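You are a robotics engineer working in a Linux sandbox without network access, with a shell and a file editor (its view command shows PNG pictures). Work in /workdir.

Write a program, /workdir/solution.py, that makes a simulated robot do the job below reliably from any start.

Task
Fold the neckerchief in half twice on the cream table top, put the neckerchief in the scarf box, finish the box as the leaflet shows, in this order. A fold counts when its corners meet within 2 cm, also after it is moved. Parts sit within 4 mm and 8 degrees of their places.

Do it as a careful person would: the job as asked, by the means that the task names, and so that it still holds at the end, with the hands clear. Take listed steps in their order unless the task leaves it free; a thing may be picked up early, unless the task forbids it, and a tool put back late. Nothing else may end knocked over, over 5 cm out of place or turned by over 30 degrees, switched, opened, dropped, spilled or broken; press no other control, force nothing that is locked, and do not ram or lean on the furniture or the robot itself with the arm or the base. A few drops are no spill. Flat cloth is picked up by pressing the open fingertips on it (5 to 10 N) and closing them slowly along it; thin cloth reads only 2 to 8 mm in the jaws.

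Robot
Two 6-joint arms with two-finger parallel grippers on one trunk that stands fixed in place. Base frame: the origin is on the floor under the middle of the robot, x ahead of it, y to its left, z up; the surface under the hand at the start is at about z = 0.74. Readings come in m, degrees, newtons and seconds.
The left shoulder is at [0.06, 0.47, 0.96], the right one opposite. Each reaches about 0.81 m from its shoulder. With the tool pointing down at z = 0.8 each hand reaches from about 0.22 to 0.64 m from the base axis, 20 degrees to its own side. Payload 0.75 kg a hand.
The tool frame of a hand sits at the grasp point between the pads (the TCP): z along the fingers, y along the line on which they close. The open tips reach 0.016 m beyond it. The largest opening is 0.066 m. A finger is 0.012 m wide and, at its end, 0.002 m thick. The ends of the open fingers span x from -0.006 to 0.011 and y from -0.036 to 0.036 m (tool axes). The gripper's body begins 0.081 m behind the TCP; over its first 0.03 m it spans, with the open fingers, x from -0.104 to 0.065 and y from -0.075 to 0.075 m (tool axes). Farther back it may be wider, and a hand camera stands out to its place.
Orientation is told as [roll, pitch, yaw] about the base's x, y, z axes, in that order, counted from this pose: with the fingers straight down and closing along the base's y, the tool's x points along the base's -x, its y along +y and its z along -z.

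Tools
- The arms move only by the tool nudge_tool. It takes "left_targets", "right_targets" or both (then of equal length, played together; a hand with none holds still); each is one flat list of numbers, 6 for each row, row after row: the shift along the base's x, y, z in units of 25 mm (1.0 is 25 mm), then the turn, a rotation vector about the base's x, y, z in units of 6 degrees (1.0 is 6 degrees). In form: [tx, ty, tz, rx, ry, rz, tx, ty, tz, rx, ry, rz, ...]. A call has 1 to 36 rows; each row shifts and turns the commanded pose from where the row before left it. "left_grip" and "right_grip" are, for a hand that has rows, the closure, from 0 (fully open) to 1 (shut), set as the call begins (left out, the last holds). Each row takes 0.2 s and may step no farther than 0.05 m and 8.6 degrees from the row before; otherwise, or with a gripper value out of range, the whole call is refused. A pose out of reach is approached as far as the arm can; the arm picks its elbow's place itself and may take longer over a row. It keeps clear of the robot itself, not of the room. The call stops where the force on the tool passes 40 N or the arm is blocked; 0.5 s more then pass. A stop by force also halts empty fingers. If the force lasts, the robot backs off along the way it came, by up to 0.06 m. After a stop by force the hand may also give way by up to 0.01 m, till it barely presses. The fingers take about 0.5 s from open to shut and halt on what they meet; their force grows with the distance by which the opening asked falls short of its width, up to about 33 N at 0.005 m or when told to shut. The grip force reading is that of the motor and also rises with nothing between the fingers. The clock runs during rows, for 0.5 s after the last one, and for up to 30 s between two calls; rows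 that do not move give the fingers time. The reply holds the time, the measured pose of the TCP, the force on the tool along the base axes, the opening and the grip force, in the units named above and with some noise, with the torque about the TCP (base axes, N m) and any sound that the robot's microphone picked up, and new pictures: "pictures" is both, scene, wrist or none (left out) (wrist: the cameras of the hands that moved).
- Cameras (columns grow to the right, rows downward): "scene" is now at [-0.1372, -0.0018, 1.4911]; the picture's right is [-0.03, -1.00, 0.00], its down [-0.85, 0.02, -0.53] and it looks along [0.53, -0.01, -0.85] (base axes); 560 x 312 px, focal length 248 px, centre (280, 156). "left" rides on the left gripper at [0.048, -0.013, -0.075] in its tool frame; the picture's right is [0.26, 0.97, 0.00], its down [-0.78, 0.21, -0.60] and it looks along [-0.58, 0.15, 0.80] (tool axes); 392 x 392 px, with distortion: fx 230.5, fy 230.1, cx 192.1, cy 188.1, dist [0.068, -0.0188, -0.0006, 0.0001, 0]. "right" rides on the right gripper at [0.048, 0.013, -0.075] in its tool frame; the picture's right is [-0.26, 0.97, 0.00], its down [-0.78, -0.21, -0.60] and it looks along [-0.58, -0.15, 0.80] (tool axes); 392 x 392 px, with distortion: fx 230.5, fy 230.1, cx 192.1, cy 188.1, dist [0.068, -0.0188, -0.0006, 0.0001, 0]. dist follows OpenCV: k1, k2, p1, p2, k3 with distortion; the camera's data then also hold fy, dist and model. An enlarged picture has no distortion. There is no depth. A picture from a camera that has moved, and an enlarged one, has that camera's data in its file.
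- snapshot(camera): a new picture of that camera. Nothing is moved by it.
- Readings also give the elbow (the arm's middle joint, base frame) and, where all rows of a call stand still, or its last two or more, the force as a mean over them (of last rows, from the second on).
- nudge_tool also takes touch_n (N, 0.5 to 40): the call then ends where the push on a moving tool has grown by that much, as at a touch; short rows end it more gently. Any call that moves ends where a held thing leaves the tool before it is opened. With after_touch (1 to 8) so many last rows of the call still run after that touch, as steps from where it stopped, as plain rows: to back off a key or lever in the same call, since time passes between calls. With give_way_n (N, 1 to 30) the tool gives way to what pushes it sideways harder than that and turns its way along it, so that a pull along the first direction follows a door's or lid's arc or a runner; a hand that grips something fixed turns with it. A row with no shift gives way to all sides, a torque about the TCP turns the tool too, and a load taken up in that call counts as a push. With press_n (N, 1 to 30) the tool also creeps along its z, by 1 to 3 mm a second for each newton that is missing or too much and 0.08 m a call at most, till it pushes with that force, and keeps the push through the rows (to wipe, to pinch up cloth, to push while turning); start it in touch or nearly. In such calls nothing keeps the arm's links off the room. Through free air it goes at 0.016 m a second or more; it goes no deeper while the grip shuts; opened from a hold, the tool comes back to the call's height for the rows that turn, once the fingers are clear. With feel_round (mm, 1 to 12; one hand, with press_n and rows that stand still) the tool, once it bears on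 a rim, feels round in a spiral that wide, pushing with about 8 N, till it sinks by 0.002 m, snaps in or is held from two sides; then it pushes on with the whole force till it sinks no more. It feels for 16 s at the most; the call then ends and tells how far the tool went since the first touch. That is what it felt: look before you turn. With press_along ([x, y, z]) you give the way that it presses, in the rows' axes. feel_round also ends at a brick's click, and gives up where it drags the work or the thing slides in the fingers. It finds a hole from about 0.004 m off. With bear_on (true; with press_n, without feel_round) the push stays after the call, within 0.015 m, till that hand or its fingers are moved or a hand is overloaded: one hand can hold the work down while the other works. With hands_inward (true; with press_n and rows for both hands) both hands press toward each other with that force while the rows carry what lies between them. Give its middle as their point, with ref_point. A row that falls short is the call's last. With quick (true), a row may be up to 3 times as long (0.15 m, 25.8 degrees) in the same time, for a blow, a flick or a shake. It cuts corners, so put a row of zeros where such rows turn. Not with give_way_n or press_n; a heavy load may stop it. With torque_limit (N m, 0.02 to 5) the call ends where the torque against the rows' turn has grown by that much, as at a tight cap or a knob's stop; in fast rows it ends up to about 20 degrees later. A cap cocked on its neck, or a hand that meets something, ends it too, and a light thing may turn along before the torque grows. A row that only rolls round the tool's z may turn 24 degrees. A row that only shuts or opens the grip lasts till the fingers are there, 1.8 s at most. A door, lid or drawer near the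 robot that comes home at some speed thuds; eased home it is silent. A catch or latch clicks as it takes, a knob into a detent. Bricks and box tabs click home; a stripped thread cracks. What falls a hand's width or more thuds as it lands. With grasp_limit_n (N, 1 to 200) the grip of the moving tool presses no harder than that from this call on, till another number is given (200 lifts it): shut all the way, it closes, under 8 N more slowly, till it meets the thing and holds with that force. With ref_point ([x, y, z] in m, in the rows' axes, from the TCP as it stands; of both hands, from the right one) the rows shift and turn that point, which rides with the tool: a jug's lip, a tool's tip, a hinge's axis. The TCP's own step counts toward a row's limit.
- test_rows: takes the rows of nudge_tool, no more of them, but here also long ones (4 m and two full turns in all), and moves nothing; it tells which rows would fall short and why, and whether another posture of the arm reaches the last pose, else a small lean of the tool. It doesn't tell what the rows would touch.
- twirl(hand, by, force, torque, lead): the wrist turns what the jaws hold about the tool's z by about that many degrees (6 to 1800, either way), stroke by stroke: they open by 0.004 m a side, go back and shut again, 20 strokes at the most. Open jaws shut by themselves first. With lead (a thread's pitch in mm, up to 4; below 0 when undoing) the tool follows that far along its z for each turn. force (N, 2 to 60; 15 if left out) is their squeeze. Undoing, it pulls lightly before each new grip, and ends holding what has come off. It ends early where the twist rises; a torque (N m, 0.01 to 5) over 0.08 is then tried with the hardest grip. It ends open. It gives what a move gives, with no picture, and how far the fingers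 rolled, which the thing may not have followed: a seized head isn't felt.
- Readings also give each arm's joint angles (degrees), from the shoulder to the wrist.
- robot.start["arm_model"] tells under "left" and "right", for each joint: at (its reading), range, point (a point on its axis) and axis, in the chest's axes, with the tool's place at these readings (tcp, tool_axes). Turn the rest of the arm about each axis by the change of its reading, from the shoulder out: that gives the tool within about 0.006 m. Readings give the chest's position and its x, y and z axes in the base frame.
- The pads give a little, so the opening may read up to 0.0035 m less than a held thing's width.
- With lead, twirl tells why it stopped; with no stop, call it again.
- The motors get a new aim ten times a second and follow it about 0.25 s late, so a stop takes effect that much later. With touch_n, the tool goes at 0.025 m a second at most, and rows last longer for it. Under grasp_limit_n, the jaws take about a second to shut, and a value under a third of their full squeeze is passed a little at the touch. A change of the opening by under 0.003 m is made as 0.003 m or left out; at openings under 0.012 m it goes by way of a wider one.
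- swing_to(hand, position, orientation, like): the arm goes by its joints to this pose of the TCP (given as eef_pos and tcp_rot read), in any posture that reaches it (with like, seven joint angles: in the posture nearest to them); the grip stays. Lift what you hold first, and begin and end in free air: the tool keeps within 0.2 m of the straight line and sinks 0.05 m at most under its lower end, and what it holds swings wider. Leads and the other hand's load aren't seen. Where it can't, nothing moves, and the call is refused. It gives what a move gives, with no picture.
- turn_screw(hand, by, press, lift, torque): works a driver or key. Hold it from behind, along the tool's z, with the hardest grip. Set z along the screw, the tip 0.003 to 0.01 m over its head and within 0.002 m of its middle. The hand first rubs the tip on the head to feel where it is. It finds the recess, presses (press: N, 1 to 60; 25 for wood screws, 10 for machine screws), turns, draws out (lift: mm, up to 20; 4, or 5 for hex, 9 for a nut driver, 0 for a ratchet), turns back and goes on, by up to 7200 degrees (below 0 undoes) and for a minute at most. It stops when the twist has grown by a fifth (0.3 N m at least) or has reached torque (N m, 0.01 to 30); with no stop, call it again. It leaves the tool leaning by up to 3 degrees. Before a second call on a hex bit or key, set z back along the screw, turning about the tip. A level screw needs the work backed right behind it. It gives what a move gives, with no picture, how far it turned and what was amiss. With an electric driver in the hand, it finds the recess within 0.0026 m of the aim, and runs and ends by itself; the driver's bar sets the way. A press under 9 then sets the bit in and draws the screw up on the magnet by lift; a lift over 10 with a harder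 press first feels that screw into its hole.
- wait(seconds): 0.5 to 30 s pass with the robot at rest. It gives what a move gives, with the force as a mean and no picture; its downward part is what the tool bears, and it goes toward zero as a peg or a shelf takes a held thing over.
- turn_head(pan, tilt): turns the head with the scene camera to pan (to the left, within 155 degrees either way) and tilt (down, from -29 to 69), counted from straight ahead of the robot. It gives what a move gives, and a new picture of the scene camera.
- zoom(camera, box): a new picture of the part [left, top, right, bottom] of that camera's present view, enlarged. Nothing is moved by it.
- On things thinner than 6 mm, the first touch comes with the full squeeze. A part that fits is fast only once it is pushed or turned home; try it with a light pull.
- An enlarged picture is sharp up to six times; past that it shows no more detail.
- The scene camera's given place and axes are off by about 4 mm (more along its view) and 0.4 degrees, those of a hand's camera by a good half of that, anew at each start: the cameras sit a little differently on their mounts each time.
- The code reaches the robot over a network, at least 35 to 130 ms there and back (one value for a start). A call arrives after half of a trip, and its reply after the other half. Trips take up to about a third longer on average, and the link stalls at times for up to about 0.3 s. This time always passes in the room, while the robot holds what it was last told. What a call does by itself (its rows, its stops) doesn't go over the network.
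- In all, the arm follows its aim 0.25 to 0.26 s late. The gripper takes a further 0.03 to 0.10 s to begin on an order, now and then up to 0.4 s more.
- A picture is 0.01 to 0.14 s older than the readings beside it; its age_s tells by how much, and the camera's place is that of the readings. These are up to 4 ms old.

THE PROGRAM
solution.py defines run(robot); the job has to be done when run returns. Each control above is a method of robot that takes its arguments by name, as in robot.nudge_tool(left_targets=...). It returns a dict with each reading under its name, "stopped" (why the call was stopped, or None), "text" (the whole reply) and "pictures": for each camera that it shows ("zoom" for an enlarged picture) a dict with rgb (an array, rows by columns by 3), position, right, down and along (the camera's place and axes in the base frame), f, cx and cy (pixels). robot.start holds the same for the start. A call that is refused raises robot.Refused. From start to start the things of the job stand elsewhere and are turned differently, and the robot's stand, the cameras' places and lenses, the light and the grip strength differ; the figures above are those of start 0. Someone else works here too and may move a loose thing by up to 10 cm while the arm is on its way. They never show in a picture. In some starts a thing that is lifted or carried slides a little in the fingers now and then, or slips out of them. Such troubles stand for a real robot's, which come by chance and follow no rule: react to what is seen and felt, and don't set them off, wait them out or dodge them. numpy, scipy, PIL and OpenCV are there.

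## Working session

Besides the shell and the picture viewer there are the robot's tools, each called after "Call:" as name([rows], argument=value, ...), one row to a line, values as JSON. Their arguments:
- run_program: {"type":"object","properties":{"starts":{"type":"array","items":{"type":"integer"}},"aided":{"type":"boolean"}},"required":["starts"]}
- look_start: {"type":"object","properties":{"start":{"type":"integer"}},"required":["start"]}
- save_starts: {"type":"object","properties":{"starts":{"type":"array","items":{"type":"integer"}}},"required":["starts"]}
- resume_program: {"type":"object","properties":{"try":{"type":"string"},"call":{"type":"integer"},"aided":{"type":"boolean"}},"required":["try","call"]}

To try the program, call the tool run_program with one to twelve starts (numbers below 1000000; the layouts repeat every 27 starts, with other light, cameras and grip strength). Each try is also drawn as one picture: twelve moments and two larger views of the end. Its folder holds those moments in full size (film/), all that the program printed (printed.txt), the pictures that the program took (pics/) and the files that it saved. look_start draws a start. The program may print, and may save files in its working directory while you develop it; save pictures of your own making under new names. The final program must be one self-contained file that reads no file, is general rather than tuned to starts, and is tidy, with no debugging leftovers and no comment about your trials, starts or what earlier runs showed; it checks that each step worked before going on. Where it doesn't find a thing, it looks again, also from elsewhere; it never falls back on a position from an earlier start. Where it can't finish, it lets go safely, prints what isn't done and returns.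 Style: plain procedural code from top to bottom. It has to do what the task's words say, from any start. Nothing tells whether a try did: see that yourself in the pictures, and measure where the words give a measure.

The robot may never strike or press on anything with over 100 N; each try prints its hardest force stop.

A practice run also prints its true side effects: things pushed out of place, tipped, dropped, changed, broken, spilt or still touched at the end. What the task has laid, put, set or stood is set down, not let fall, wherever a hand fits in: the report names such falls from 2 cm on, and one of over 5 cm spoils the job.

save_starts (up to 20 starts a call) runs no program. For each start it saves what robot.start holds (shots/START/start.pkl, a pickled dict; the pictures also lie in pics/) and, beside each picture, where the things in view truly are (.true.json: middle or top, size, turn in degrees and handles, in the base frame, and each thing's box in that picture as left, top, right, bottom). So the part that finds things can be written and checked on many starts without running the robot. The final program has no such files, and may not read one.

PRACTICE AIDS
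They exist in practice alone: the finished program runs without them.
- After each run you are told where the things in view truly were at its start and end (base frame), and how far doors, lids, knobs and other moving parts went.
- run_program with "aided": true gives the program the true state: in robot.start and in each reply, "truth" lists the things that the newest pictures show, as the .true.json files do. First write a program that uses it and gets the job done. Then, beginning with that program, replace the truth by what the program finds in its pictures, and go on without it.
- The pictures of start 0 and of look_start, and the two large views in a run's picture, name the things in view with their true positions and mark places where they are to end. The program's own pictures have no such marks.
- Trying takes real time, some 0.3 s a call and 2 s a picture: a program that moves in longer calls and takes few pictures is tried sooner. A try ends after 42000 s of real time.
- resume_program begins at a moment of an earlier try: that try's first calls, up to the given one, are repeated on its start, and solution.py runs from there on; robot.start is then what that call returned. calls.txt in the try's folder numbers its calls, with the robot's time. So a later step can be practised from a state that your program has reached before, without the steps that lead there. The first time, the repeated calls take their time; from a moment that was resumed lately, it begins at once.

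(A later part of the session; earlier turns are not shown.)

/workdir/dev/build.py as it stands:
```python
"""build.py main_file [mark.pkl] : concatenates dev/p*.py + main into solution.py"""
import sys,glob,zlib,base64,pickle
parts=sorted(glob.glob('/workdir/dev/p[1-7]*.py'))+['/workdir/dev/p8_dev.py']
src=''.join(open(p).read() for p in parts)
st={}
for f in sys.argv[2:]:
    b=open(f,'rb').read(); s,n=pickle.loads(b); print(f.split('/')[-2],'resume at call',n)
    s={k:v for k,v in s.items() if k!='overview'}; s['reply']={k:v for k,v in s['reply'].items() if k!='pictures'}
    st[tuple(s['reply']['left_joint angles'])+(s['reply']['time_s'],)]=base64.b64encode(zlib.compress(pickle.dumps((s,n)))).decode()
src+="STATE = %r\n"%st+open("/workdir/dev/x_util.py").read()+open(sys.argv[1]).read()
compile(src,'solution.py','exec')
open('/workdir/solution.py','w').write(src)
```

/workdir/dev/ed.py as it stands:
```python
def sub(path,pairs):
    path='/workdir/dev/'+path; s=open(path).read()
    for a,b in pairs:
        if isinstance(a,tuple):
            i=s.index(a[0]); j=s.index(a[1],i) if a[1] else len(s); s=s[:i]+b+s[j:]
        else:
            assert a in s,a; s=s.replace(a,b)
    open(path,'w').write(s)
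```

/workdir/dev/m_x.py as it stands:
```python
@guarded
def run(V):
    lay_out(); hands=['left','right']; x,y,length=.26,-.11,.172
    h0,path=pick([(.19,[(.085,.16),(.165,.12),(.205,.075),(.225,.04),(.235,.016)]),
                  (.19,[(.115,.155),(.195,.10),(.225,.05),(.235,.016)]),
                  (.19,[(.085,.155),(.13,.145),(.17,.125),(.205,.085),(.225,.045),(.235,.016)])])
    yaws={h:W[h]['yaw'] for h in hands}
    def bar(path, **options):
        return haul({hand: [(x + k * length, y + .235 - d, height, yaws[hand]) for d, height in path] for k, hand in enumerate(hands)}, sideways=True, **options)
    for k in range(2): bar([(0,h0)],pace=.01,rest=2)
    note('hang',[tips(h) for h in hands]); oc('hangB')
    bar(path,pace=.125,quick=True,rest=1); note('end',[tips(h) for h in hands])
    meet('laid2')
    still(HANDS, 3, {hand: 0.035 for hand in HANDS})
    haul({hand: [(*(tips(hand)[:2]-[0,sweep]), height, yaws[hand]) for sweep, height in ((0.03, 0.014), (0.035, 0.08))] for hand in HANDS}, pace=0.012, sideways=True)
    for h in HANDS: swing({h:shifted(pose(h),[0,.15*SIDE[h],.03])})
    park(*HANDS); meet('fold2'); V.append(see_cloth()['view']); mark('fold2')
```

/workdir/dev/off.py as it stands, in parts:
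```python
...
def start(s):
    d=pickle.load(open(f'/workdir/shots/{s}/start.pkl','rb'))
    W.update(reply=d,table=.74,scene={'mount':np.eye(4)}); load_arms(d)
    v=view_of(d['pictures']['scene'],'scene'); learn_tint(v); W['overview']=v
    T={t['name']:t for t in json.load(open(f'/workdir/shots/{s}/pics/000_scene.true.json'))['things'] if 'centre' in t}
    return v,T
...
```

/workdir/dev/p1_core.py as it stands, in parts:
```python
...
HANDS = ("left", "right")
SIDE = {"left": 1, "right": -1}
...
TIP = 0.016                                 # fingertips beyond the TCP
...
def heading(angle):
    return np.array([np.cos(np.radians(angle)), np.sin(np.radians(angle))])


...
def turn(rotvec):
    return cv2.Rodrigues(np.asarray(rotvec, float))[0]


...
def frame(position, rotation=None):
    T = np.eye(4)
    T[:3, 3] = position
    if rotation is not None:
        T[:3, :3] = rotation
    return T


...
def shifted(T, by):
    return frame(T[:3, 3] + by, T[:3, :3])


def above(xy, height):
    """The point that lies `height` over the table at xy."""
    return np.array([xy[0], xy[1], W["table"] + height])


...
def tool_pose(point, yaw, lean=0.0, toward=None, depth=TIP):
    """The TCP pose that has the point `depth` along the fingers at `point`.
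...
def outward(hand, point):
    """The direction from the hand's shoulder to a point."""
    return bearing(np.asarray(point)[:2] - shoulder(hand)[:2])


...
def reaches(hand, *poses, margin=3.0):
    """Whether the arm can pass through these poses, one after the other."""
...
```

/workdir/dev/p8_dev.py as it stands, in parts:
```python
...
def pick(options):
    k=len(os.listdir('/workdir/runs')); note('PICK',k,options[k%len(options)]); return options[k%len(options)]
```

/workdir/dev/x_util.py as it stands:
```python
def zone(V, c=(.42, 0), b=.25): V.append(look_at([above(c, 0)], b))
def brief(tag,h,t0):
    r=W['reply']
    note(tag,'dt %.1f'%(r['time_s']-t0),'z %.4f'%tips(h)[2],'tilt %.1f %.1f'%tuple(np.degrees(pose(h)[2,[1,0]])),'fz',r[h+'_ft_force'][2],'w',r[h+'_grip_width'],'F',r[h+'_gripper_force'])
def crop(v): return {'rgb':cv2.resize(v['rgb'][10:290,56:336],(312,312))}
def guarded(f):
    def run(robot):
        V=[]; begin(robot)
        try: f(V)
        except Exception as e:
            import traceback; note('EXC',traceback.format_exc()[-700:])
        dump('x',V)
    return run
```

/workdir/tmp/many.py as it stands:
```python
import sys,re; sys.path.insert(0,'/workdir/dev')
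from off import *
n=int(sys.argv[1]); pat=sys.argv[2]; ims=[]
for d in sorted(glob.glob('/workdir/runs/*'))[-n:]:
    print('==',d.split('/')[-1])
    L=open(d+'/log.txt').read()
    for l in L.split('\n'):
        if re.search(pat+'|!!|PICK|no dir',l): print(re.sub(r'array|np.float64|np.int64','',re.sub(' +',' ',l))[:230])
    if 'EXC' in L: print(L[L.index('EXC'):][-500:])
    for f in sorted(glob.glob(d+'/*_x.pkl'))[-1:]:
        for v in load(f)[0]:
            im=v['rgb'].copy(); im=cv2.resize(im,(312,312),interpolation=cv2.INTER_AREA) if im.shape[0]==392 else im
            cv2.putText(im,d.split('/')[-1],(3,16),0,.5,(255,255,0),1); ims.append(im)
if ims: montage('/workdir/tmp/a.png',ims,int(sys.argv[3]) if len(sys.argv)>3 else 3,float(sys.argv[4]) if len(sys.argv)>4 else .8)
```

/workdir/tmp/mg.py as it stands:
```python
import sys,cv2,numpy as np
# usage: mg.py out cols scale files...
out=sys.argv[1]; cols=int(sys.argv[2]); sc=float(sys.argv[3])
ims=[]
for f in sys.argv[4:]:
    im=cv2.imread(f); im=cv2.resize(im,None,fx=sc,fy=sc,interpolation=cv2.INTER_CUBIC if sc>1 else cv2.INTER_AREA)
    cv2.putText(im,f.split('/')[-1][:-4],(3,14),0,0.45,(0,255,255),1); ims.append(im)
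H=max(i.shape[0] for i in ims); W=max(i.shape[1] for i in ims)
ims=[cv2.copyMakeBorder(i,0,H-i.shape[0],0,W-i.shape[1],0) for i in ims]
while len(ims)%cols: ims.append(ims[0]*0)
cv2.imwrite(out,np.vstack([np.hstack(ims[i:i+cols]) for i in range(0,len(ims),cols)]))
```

Call:
resume_program(try="065_start19", call=235, aided=true)

```text
start 19: the program ran to its end; ended at 421 s after 15 calls; force stops 0; side effects: none; picture: runs/066_start19/film.png
truly, at the start (base frame, m): neckerchief middle [0.389, -0.093, 0.758], its own corners [[0.377, -0.002, 0.741], [0.346, -0.112, 0.741], [0.334, -0.251, 0.741], [0.467, -0.023, 0.741]], 25% lying open; cream table top top [0.56, -0.05, 0.74], turned -90.0 degrees; scarf box top [0.359, -0.435, 0.744], turned -90.0 degrees; scarf box lid middle [0.416, 0.382, 0.766], turned -80.0 degrees; scent bottle middle [0.715, 0.47, 0.756], turned -85.0 degrees; cedar block middle [0.382, 0.162, 0.755], turned -165.0 degrees; ring case middle [0.647, 0.144, 0.755], turned 137.0 degrees; guest soap middle [0.582, -0.187, 0.754], turned -100.0 degrees; lip balm middle [0.594, -0.357, 0.754], turned -74.0 degrees; scarf box middle [0.39, -0.435, 0.76], turned -90.0 degrees
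truly, at the end (base frame, m): neckerchief middle [0.347, -0.057, 0.745], its own corners [[0.243, 0.018, 0.742], [0.244, 0.018, 0.741], [0.248, 0.036, 0.741], [0.238, -0.002, 0.742]], 26% lying open; cream table top top [0.56, -0.05, 0.74], turned -90.0 degrees; scarf box top [0.359, -0.435, 0.744], turned -90.0 degrees; scarf box lid middle [0.416, 0.382, 0.766], turned -80.0 degrees; scent bottle middle [0.715, 0.47, 0.756], turned -85.0 degrees; cedar block middle [0.305, 0.549, 0.755], turned -90.0 degrees; ring case middle [0.622, 0.473, 0.755], turned -180.0 degrees; guest soap middle [0.601, -0.411, 0.754], turned -90.0 degrees; lip balm middle [0.596, -0.464, 0.754], turned -91.0 degrees; scarf box middle [0.39, -0.435, 0.76], turned -90.0 degrees
```

Call:
resume_program(try="065_start19", call=235, aided=true)

```text
start 19: the program ran to its end; ended at 420 s after 15 calls; force stops 0; side effects: none; picture: runs/067_start19/film.png
truly, at the start (base frame, m): neckerchief middle [0.389, -0.093, 0.758], its own corners [[0.377, -0.002, 0.741], [0.346, -0.112, 0.741], [0.334, -0.251, 0.741], [0.467, -0.023, 0.741]], 25% lying open; cream table top top [0.56, -0.05, 0.74], turned -90.0 degrees; scarf box top [0.359, -0.435, 0.744], turned -90.0 degrees; scarf box lid middle [0.416, 0.382, 0.766], turned -80.0 degrees; scent bottle middle [0.715, 0.47, 0.756], turned -85.0 degrees; cedar block middle [0.382, 0.162, 0.755], turned -165.0 degrees; ring case middle [0.647, 0.144, 0.755], turned 137.0 degrees; guest soap middle [0.582, -0.187, 0.754], turned -100.0 degrees; lip balm middle [0.594, -0.357, 0.754], turned -74.0 degrees; scarf box middle [0.39, -0.435, 0.76], turned -90.0 degrees
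truly, at the end (base frame, m): neckerchief middle [0.346, -0.05, 0.744], its own corners [[0.245, 0.029, 0.742], [0.245, 0.027, 0.741], [0.251, 0.046, 0.741], [0.24, 0.01, 0.741]], 26% lying open; cream table top top [0.56, -0.05, 0.74], turned -90.0 degrees; scarf box top [0.359, -0.435, 0.744], turned -90.0 degrees; scarf box lid middle [0.416, 0.382, 0.766], turned -80.0 degrees; scent bottle middle [0.715, 0.47, 0.756], turned -85.0 degrees; cedar block middle [0.305, 0.549, 0.755], turned -90.0 degrees; ring case middle [0.622, 0.473, 0.755], turned -180.0 degrees; guest soap middle [0.601, -0.411, 0.754], turned -90.0 degrees; lip balm middle [0.596, -0.464, 0.754], turned -91.0 degrees; scarf box middle [0.39, -0.435, 0.76], turned -90.0 degrees
```

Call:
resume_program(try="065_start19", call=235, aided=true)

```text
start 19: the program ran to its end; ended at 425 s after 15 calls; force stops 0; side effects: none; picture: runs/068_start19/film.png
truly, at the start (base frame, m): neckerchief middle [0.389, -0.093, 0.758], its own corners [[0.377, -0.002, 0.741], [0.346, -0.112, 0.741], [0.334, -0.251, 0.741], [0.467, -0.023, 0.741]], 25% lying open; cream table top top [0.56, -0.05, 0.74], turned -90.0 degrees; scarf box top [0.359, -0.435, 0.744], turned -90.0 degrees; scarf box lid middle [0.416, 0.382, 0.766], turned -80.0 degrees; scent bottle middle [0.715, 0.47, 0.756], turned -85.0 degrees; cedar block middle [0.382, 0.162, 0.755], turned -165.0 degrees; ring case middle [0.647, 0.144, 0.755], turned 137.0 degrees; guest soap middle [0.582, -0.187, 0.754], turned -100.0 degrees; lip balm middle [0.594, -0.357, 0.754], turned -74.0 degrees; scarf box middle [0.39, -0.435, 0.76], turned -90.0 degrees
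truly, at the end (base frame, m): neckerchief middle [0.347, -0.055, 0.744], its own corners [[0.246, 0.025, 0.741], [0.245, 0.022, 0.741], [0.251, 0.042, 0.741], [0.239, 0.002, 0.742]], 26% lying open; cream table top top [0.56, -0.05, 0.74], turned -90.0 degrees; scarf box top [0.359, -0.435, 0.744], turned -90.0 degrees; scarf box lid middle [0.416, 0.382, 0.766], turned -80.0 degrees; scent bottle middle [0.715, 0.47, 0.756], turned -85.0 degrees; cedar block middle [0.305, 0.549, 0.755], turned -90.0 degrees; ring case middle [0.622, 0.473, 0.755], turned -180.0 degrees; guest soap middle [0.601, -0.411, 0.754], turned -90.0 degrees; lip balm middle [0.596, -0.464, 0.754], turned -91.0 degrees; scarf box middle [0.39, -0.435, 0.76], turned -90.0 degrees
```

```bash
cd /workdir; python3 tmp/many.py 3 'hang|end|MEET|fold2 \['
```

```text
== 066_start19
400 #237 PICK 86 (0.19, [(0.085, 0.155), (0.13, 0.145), (0.17, 0.125), (0.205, 0.085), (0.225, 0.045), (0.235, 0.016)])
403 #239 hang [([0.26 , 0.126, 0.93 ]), ([0.431, 0.125, 0.923])]
403 #240 hangB [0.241 0.141 0.774 0.245 0.126 0.77 0.241 0.118 0.754 0.237 0.124 0.775] 0.06
406 #241 end [([ 0.264, -0.109, 0.764]), ([ 0.438, -0.11 , 0.779])]
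406 #242 laid2 MEET [(1, 1, 0), (18, 2, 1)] max 39
420 #249 fold2 [ 0.243 0.018 0.742 0.244 0.018 0.741 0.248 0.036 0.741 0.238 -0.002 0.742] 0.26
420 #249 fold2 MEET [(1, 1, 0), (18, 2, 1)] max 39
== 067_start19
400 #237 PICK 87 (0.19, [(0.085, 0.16), (0.165, 0.12), (0.205, 0.075), (0.225, 0.04), (0.235, 0.016)])
403 #239 hang [([0.26 , 0.127, 0.93 ]), ([0.431, 0.125, 0.924])]
403 #240 hangB [0.242 0.141 0.774 0.246 0.127 0.769 0.242 0.119 0.754 0.237 0.125 0.775] 0.06
406 #241 end [([ 0.264, -0.108, 0.758]), ([ 0.438, -0.117, 0.774])]
406 #242 laid2 MEET [(1, 1, 0), (18, 3, 1)] max 38
420 #249 fold2 [0.245 0.029 0.742 0.245 0.027 0.741 0.251 0.046 0.741 0.24 0.01 0.741] 0.26
420 #249 fold2 MEET [(2, 1, 0), (18, 2, 0)] max 38
== 068_start19
400 #237 PICK 88 (0.19, [(0.115, 0.155), (0.195, 0.1), (0.225, 0.05), (0.235, 0.016)])
403 #239 hang [([0.26 , 0.126, 0.93 ]), ([0.431, 0.125, 0.925])]
403 #240 hangB [0.244 0.14 0.773 0.248 0.126 0.769 0.244 0.118 0.754 0.239 0.123 0.774] 0.06
406 #241 end [([ 0.264, -0.107, 0.761]), ([ 0.438, -0.108, 0.777])]
406 #242 laid2 MEET [(3, 1, 0), (18, 2, 0)] max 42
425 #249 fold2 [0.246 0.025 0.741 0.245 0.022 0.741 0.251 0.042 0.741 0.239 0.002 0.742] 0.26
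425 #249 fold2 MEET [(3, 1, 0), (18, 2, 0)] max 42
```

View /workdir/tmp/a.png

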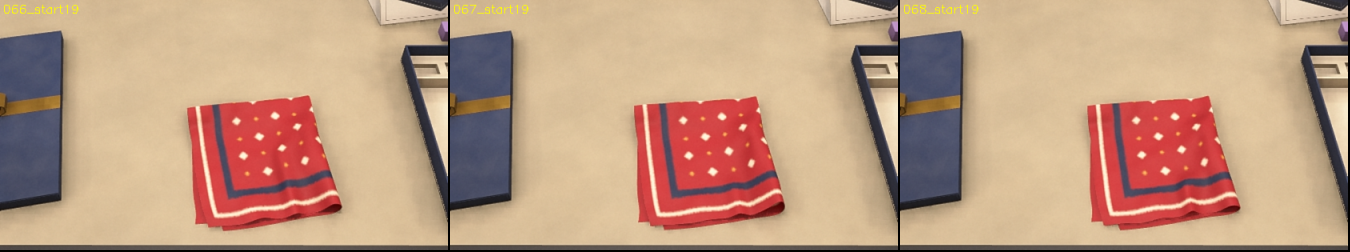

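```bash
cd /workdir; python3 - <<'E'
import sys; sys.path.insert(0,'dev')
from ed import sub
sub('m_x.py',[(("    h0,path=pick(","    yaws="),'''    h0,path=pick([(.185,[(.07,.135),(.12,.12),(.17,.105),(.22,.08),(.26,.04),(.28,.01)]),
                  (.185,[(.07,.14),(.1,.135),(.12,.133),(.14,.131),(.16,.129),(.18,.125),(.2,.115),(.22,.1),(.24,.08),(.255,.055),(.27,.03),(.28,.01)])])
''')])
E
python3 dev/build.py dev/m_x.py runs/065_start19/mark_hangB.pkl
```

```text
065_start19 resume at call 235
```

Call:
resume_program(try="065_start19", call=235, aided=true)

```text
start 19: the program ran to its end; ended at 426 s after 15 calls; force stops 0; side effects: none; picture: runs/069_start19/film.png
truly, at the start (base frame, m): neckerchief middle [0.389, -0.093, 0.758], its own corners [[0.377, -0.002, 0.741], [0.346, -0.112, 0.741], [0.334, -0.251, 0.741], [0.467, -0.023, 0.741]], 25% lying open; cream table top top [0.56, -0.05, 0.74], turned -90.0 degrees; scarf box top [0.359, -0.435, 0.744], turned -90.0 degrees; scarf box lid middle [0.416, 0.382, 0.766], turned -80.0 degrees; scent bottle middle [0.715, 0.47, 0.756], turned -85.0 degrees; cedar block middle [0.382, 0.162, 0.755], turned -165.0 degrees; ring case middle [0.647, 0.144, 0.755], turned 137.0 degrees; guest soap middle [0.582, -0.187, 0.754], turned -100.0 degrees; lip balm middle [0.594, -0.357, 0.754], turned -74.0 degrees; scarf box middle [0.39, -0.435, 0.76], turned -90.0 degrees
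truly, at the end (base frame, m): neckerchief middle [0.344, -0.088, 0.745], its own corners [[0.264, 0.014, 0.741], [0.262, 0.01, 0.741], [0.268, 0.023, 0.741], [0.252, -0.008, 0.742]], 26% lying open; cream table top top [0.56, -0.05, 0.74], turned -90.0 degrees; scarf box top [0.353, -0.477, 0.744], turned -91.0 degrees; scarf box lid middle [0.416, 0.382, 0.766], turned -80.0 degrees; scent bottle middle [0.715, 0.47, 0.756], turned -85.0 degrees; cedar block middle [0.305, 0.549, 0.755], turned -90.0 degrees; ring case middle [0.622, 0.473, 0.755], turned -180.0 degrees; guest soap middle [0.601, -0.411, 0.754], turned -90.0 degrees; lip balm middle [0.596, -0.464, 0.754], turned -91.0 degrees; scarf box middle [0.383, -0.477, 0.76], turned -91.0 degrees
```

Call:
resume_program(try="065_start19", call=235, aided=true)

```text
start 19: the program ran to its end; ended at 425 s after 15 calls; force stops 0; side effects: none; picture: runs/070_start19/film.png
truly, at the start (base frame, m): neckerchief middle [0.389, -0.093, 0.758], its own corners [[0.377, -0.002, 0.741], [0.346, -0.112, 0.741], [0.334, -0.251, 0.741], [0.467, -0.023, 0.741]], 25% lying open; cream table top top [0.56, -0.05, 0.74], turned -90.0 degrees; scarf box top [0.359, -0.435, 0.744], turned -90.0 degrees; scarf box lid middle [0.416, 0.382, 0.766], turned -80.0 degrees; scent bottle middle [0.715, 0.47, 0.756], turned -85.0 degrees; cedar block middle [0.382, 0.162, 0.755], turned -165.0 degrees; ring case middle [0.647, 0.144, 0.755], turned 137.0 degrees; guest soap middle [0.582, -0.187, 0.754], turned -100.0 degrees; lip balm middle [0.594, -0.357, 0.754], turned -74.0 degrees; scarf box middle [0.39, -0.435, 0.76], turned -90.0 degrees
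truly, at the end (base frame, m): neckerchief middle [0.341, -0.095, 0.744], its own corners [[0.24, -0.012, 0.742], [0.24, -0.015, 0.741], [0.245, 0.0, 0.741], [0.235, -0.037, 0.741]], 26% lying open; cream table top top [0.56, -0.05, 0.74], turned -90.0 degrees; scarf box top [0.359, -0.435, 0.744], turned -90.0 degrees; scarf box lid middle [0.416, 0.382, 0.766], turned -80.0 degrees; scent bottle middle [0.715, 0.47, 0.756], turned -85.0 degrees; cedar block middle [0.305, 0.549, 0.755], turned -90.0 degrees; ring case middle [0.622, 0.473, 0.755], turned -180.0 degrees; guest soap middle [0.601, -0.411, 0.754], turned -90.0 degrees; lip balm middle [0.596, -0.464, 0.754], turned -91.0 degrees; scarf box middle [0.39, -0.435, 0.76], turned -90.0 degrees
```

```bash
cd /workdir; python3 tmp/many.py 2 'hang|end|MEET|fold2 \['; cp tmp/a.png tmp/b.png; d=$(ls -d runs/* | tail -1); ls $d/film; python3 tmp/mg.py tmp/a.png 3 1 $(ls $d/film/*.png | sed -n '3p;5p;7p') tmp/b.png
```

```text
== 069_start19
400 #237 PICK 89 (0.185, [(0.07, 0.14), (0.1, 0.135), (0.12, 0.133), (0.14, 0.131), (0.16, 0.129), (0.18, 0.125), (0.2, 0.115), (0.22, 0.1), (0.24, 0.08), (0.255, 0.055), (0.27, 0.03), (0.28, 0.01)])
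403 #239 hang [([0.261, 0.126, 0.925]), ([0.432, 0.125, 0.923])]
403 #240 hangB [0.247 0.138 0.768 0.251 0.126 0.764 0.247 0.116 0.75 0.241 0.122 0.769] 0.06
407 #241 end [([ 0.263, -0.154, 0.754]), ([ 0.436, -0.155, 0.764])]
407 #242 laid2 MEET [(2, 1, 0), (16, 2, 0)] max 35
413 #244 !! nudge_tool None ["left hand out of reach, approached as far as the arm can: row 3 (row 3: the arm would meet the robot's body; short by 0.004 m and 2.0 degrees)"]
426 #249 fold2 [ 0.264 0.014 0.741 0.262 0.01 0.741 0.268 0.023 0.741 0.252 -0.008 0.742] 0.26
426 #249 fold2 MEET [(4, 1, 0), (10, 2, 0)] max 35
== 070_start19
400 #237 PICK 90 (0.185, [(0.07, 0.135), (0.12, 0.12), (0.17, 0.105), (0.22, 0.08), (0.26, 0.04), (0.28, 0.01)])
403 #239 hang [([0.26 , 0.126, 0.926]), ([0.432, 0.125, 0.923])]
403 #240 hangB [0.247 0.139 0.768 0.251 0.126 0.764 0.246 0.117 0.75 0.241 0.123 0.77 ] 0.06
406 #241 end [([ 0.263, -0.148, 0.75 ]), ([ 0.437, -0.153, 0.767])]
406 #242 laid2 MEET [(3, 1, 0), (13, 2, 0)] max 38
425 #249 fold2 [ 0.24 -0.012 0.742 0.24 -0.015 0.741 0.245 0. 0.741 0.235 -0.037 0.741] 0.26
425 #249 fold2 MEET [(3, 1, 0), (13, 2, 0)] max 38
00_400s.png
01_400s.png
02_400s.png
03_400s.png
04_400s.png
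05_400s.png
06_403s.png
07_403s.png
08_406s.png
09_425s.png
10_425s.png
11_425s.png
```

View /workdir/tmp/a.png

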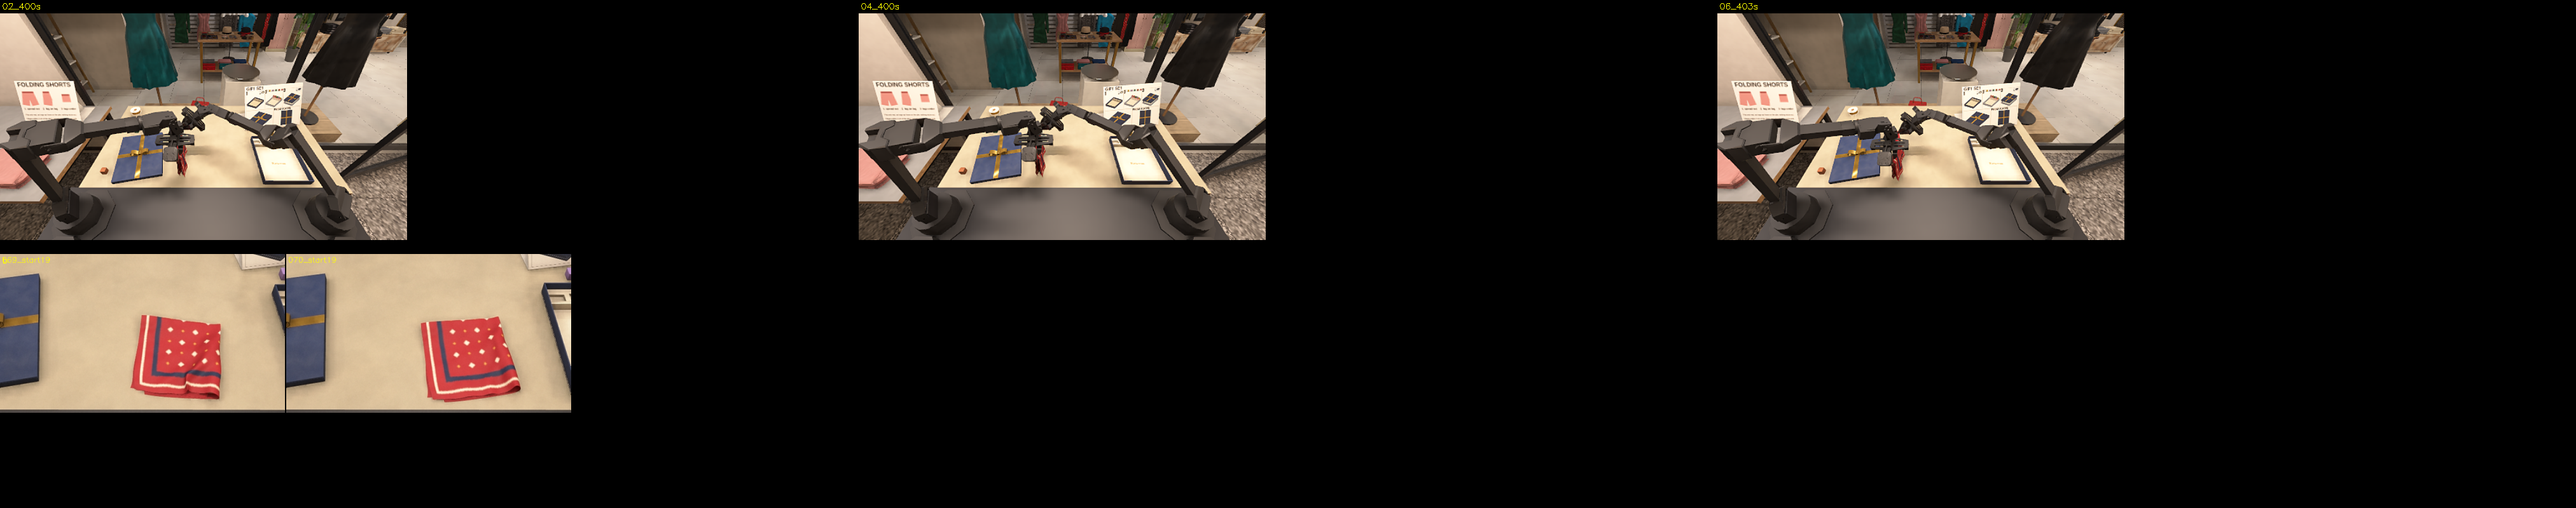

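```bash
cd /workdir
cat > tmp/t6.py <<'E'
import sys; sys.path.insert(0,'/workdir/dev')
from off import *
start(0)
def bp(hand,grip,half,x,y,h,beta,roll):
    p=above(np.array([x,y])+SIDE[hand]*half*heading(beta),h)
    T=tool_pose(p,beta+grip[0],grip[1]); R=turn(np.r_[-heading(beta)*np.radians(roll),0])@T[:3,:3]
    return frame(p-TIP*R[:,2],R)
def rng(grips,half,x,y,h,beta):
    ok=[]
    for r in range(-60,75,4):
        good=True
        for hd in HANDS:
            T=bp(hd,grips[hd],half,x,y,h,beta,r); out=outward(hd,T[:3,3])
            good&=reaches(hd,T,shifted(T,np.r_[.012*heading(out),.025]),margin=5)
        if good: ok.append(r)
    return (min(ok),max(ok),len(ok)*4-4-(max(ok)-min(ok))) if ok else None
print('F1')
g={'left':(180,0),'right':(0,0)}
for y in (-.045,.045,.06):
    print(y,[(p,rng(g,.182,p[0],y,*p[1:])) for p in [(.45,.24,90),(.42,.24,60),(.55,.24,90),(.55,.2,90),(.31,.015,90)]])
print('F2 near=left')
g={'left':(180,20),'right':(180,0)}
for p in [(.385,-.045,.02,180),(.37,-.06,.1,180),(.36,-.07,.2,180),(.37,-.06,.1,160),(.38,-.06,.21,150),(.42,-.05,.22,120),(.54,-.03,.22,90),(.54,-.03,.19,90),(.54,0,.19,90),(.54,-.06,.19,90),(.305,-.03,.015,90),(.305,-.08,.015,90)]:
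    print(p,rng(g,.085,*p))
print('F2 near=right')
g={'left':(0,0),'right':(0,20)}
for p in [(.385,.045,.02,0),(.37,.06,.1,20),(.38,.06,.21,30),(.54,.03,.19,90),(.54,0,.19,90),(.54,-.03,.19,90),(.305,0,.015,90)]:
    print(p,rng(g,.085,*p))
E
python3 tmp/t6.py
```

```text
F1
-0.045 [((0.45, 0.24, 90), (-4, 68, 0)), ((0.42, 0.24, 60), (12, 56, 0)), ((0.55, 0.24, 90), (20, 64, 0)), ((0.55, 0.2, 90), (16, 60, 0)), ((0.31, 0.015, 90), (-56, 48, 0))]
0.045 [((0.45, 0.24, 90), (-4, 68, 0)), ((0.42, 0.24, 60), (0, 48, 0)), ((0.55, 0.24, 90), (20, 64, 0)), ((0.55, 0.2, 90), (16, 60, 0)), ((0.31, 0.015, 90), (-56, 48, 0))]
0.06 [((0.45, 0.24, 90), (0, 68, 0)), ((0.42, 0.24, 60), (0, 48, 0)), ((0.55, 0.24, 90), (24, 64, 0)), ((0.55, 0.2, 90), (20, 60, 0)), ((0.31, 0.015, 90), (-56, 40, 0))]
F2 near=left
(0.385, -0.045, 0.02, 180) (4, 8, 0)
(0.37, -0.06, 0.1, 180) (0, 8, 0)
(0.36, -0.07, 0.2, 180) None
(0.37, -0.06, 0.1, 160) (-8, 28, 0)
(0.38, -0.06, 0.21, 150) (0, 32, 0)
(0.42, -0.05, 0.22, 120) (0, 52, 0)
(0.54, -0.03, 0.22, 90) (20, 48, 0)
(0.54, -0.03, 0.19, 90) (16, 48, 0)
(0.54, 0, 0.19, 90) (24, 48, 0)
(0.54, -0.06, 0.19, 90) (20, 64, -16)
(0.305, -0.03, 0.015, 90) (-56, 36, -12)
(0.305, -0.08, 0.015, 90) (-48, 48, -12)
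F2 near=right
(0.385, 0.045, 0.02, 0) (4, 8, 0)
(0.37, 0.06, 0.1, 20) (-8, 28, 0)
(0.38, 0.06, 0.21, 30) (0, 32, 0)
(0.54, 0.03, 0.19, 90) (16, 48, 0)
(0.54, 0, 0.19, 90) (24, 48, 0)
(0.54, -0.03, 0.19, 90) (32, 48, 0)
(0.305, 0, 0.015, 90) (-48, 12, 0)
```

```bash
cd /workdir; ls dev tmp | head -150; wc -l dev/*.py
```

```text
dev:
arm.py
base0.py
build.py
ed.py
m_cal.py
m_g.py
m_look.py
m_x.py
off.py
p1_core.py
p2_calib.py
p3_see.py
p4_gifts.py
p5_lid.py
p6_print.py
p7_cloth.py
p7b_fold.py
p8_dev.py
vis.py
x_util.py

tmp:
a.png
b.png
c.png
c1.py
c2.py
c3.py
e.py
l1.py
l2.py
l3.py
last.sh
lay.py
m0.png
m12.png
m24.png
m_takes.py
many.py
mg.py
mont.py
multi.py
pk.py
r1.py
show.py
t1.py
t2.py
t3.py
t4.py
t5.py
t6.py
t7.py
t8.py
t9.py
tips.py
v.py
x_util_old.py
    14 dev/arm.py
    38 dev/base0.py
    12 dev/build.py
     8 dev/ed.py
    15 dev/m_cal.py
    12 dev/m_g.py
    16 dev/m_look.py
    16 dev/m_x.py
    43 dev/off.py
   435 dev/p1_core.py
   218 dev/p2_calib.py
   123 dev/p3_see.py
   331 dev/p4_gifts.py
   173 dev/p5_lid.py
   193 dev/p6_print.py
   233 dev/p7_cloth.py
   121 dev/p7b_fold.py
    65 dev/p8_dev.py
    67 dev/vis.py
    13 dev/x_util.py
  2146 total
```

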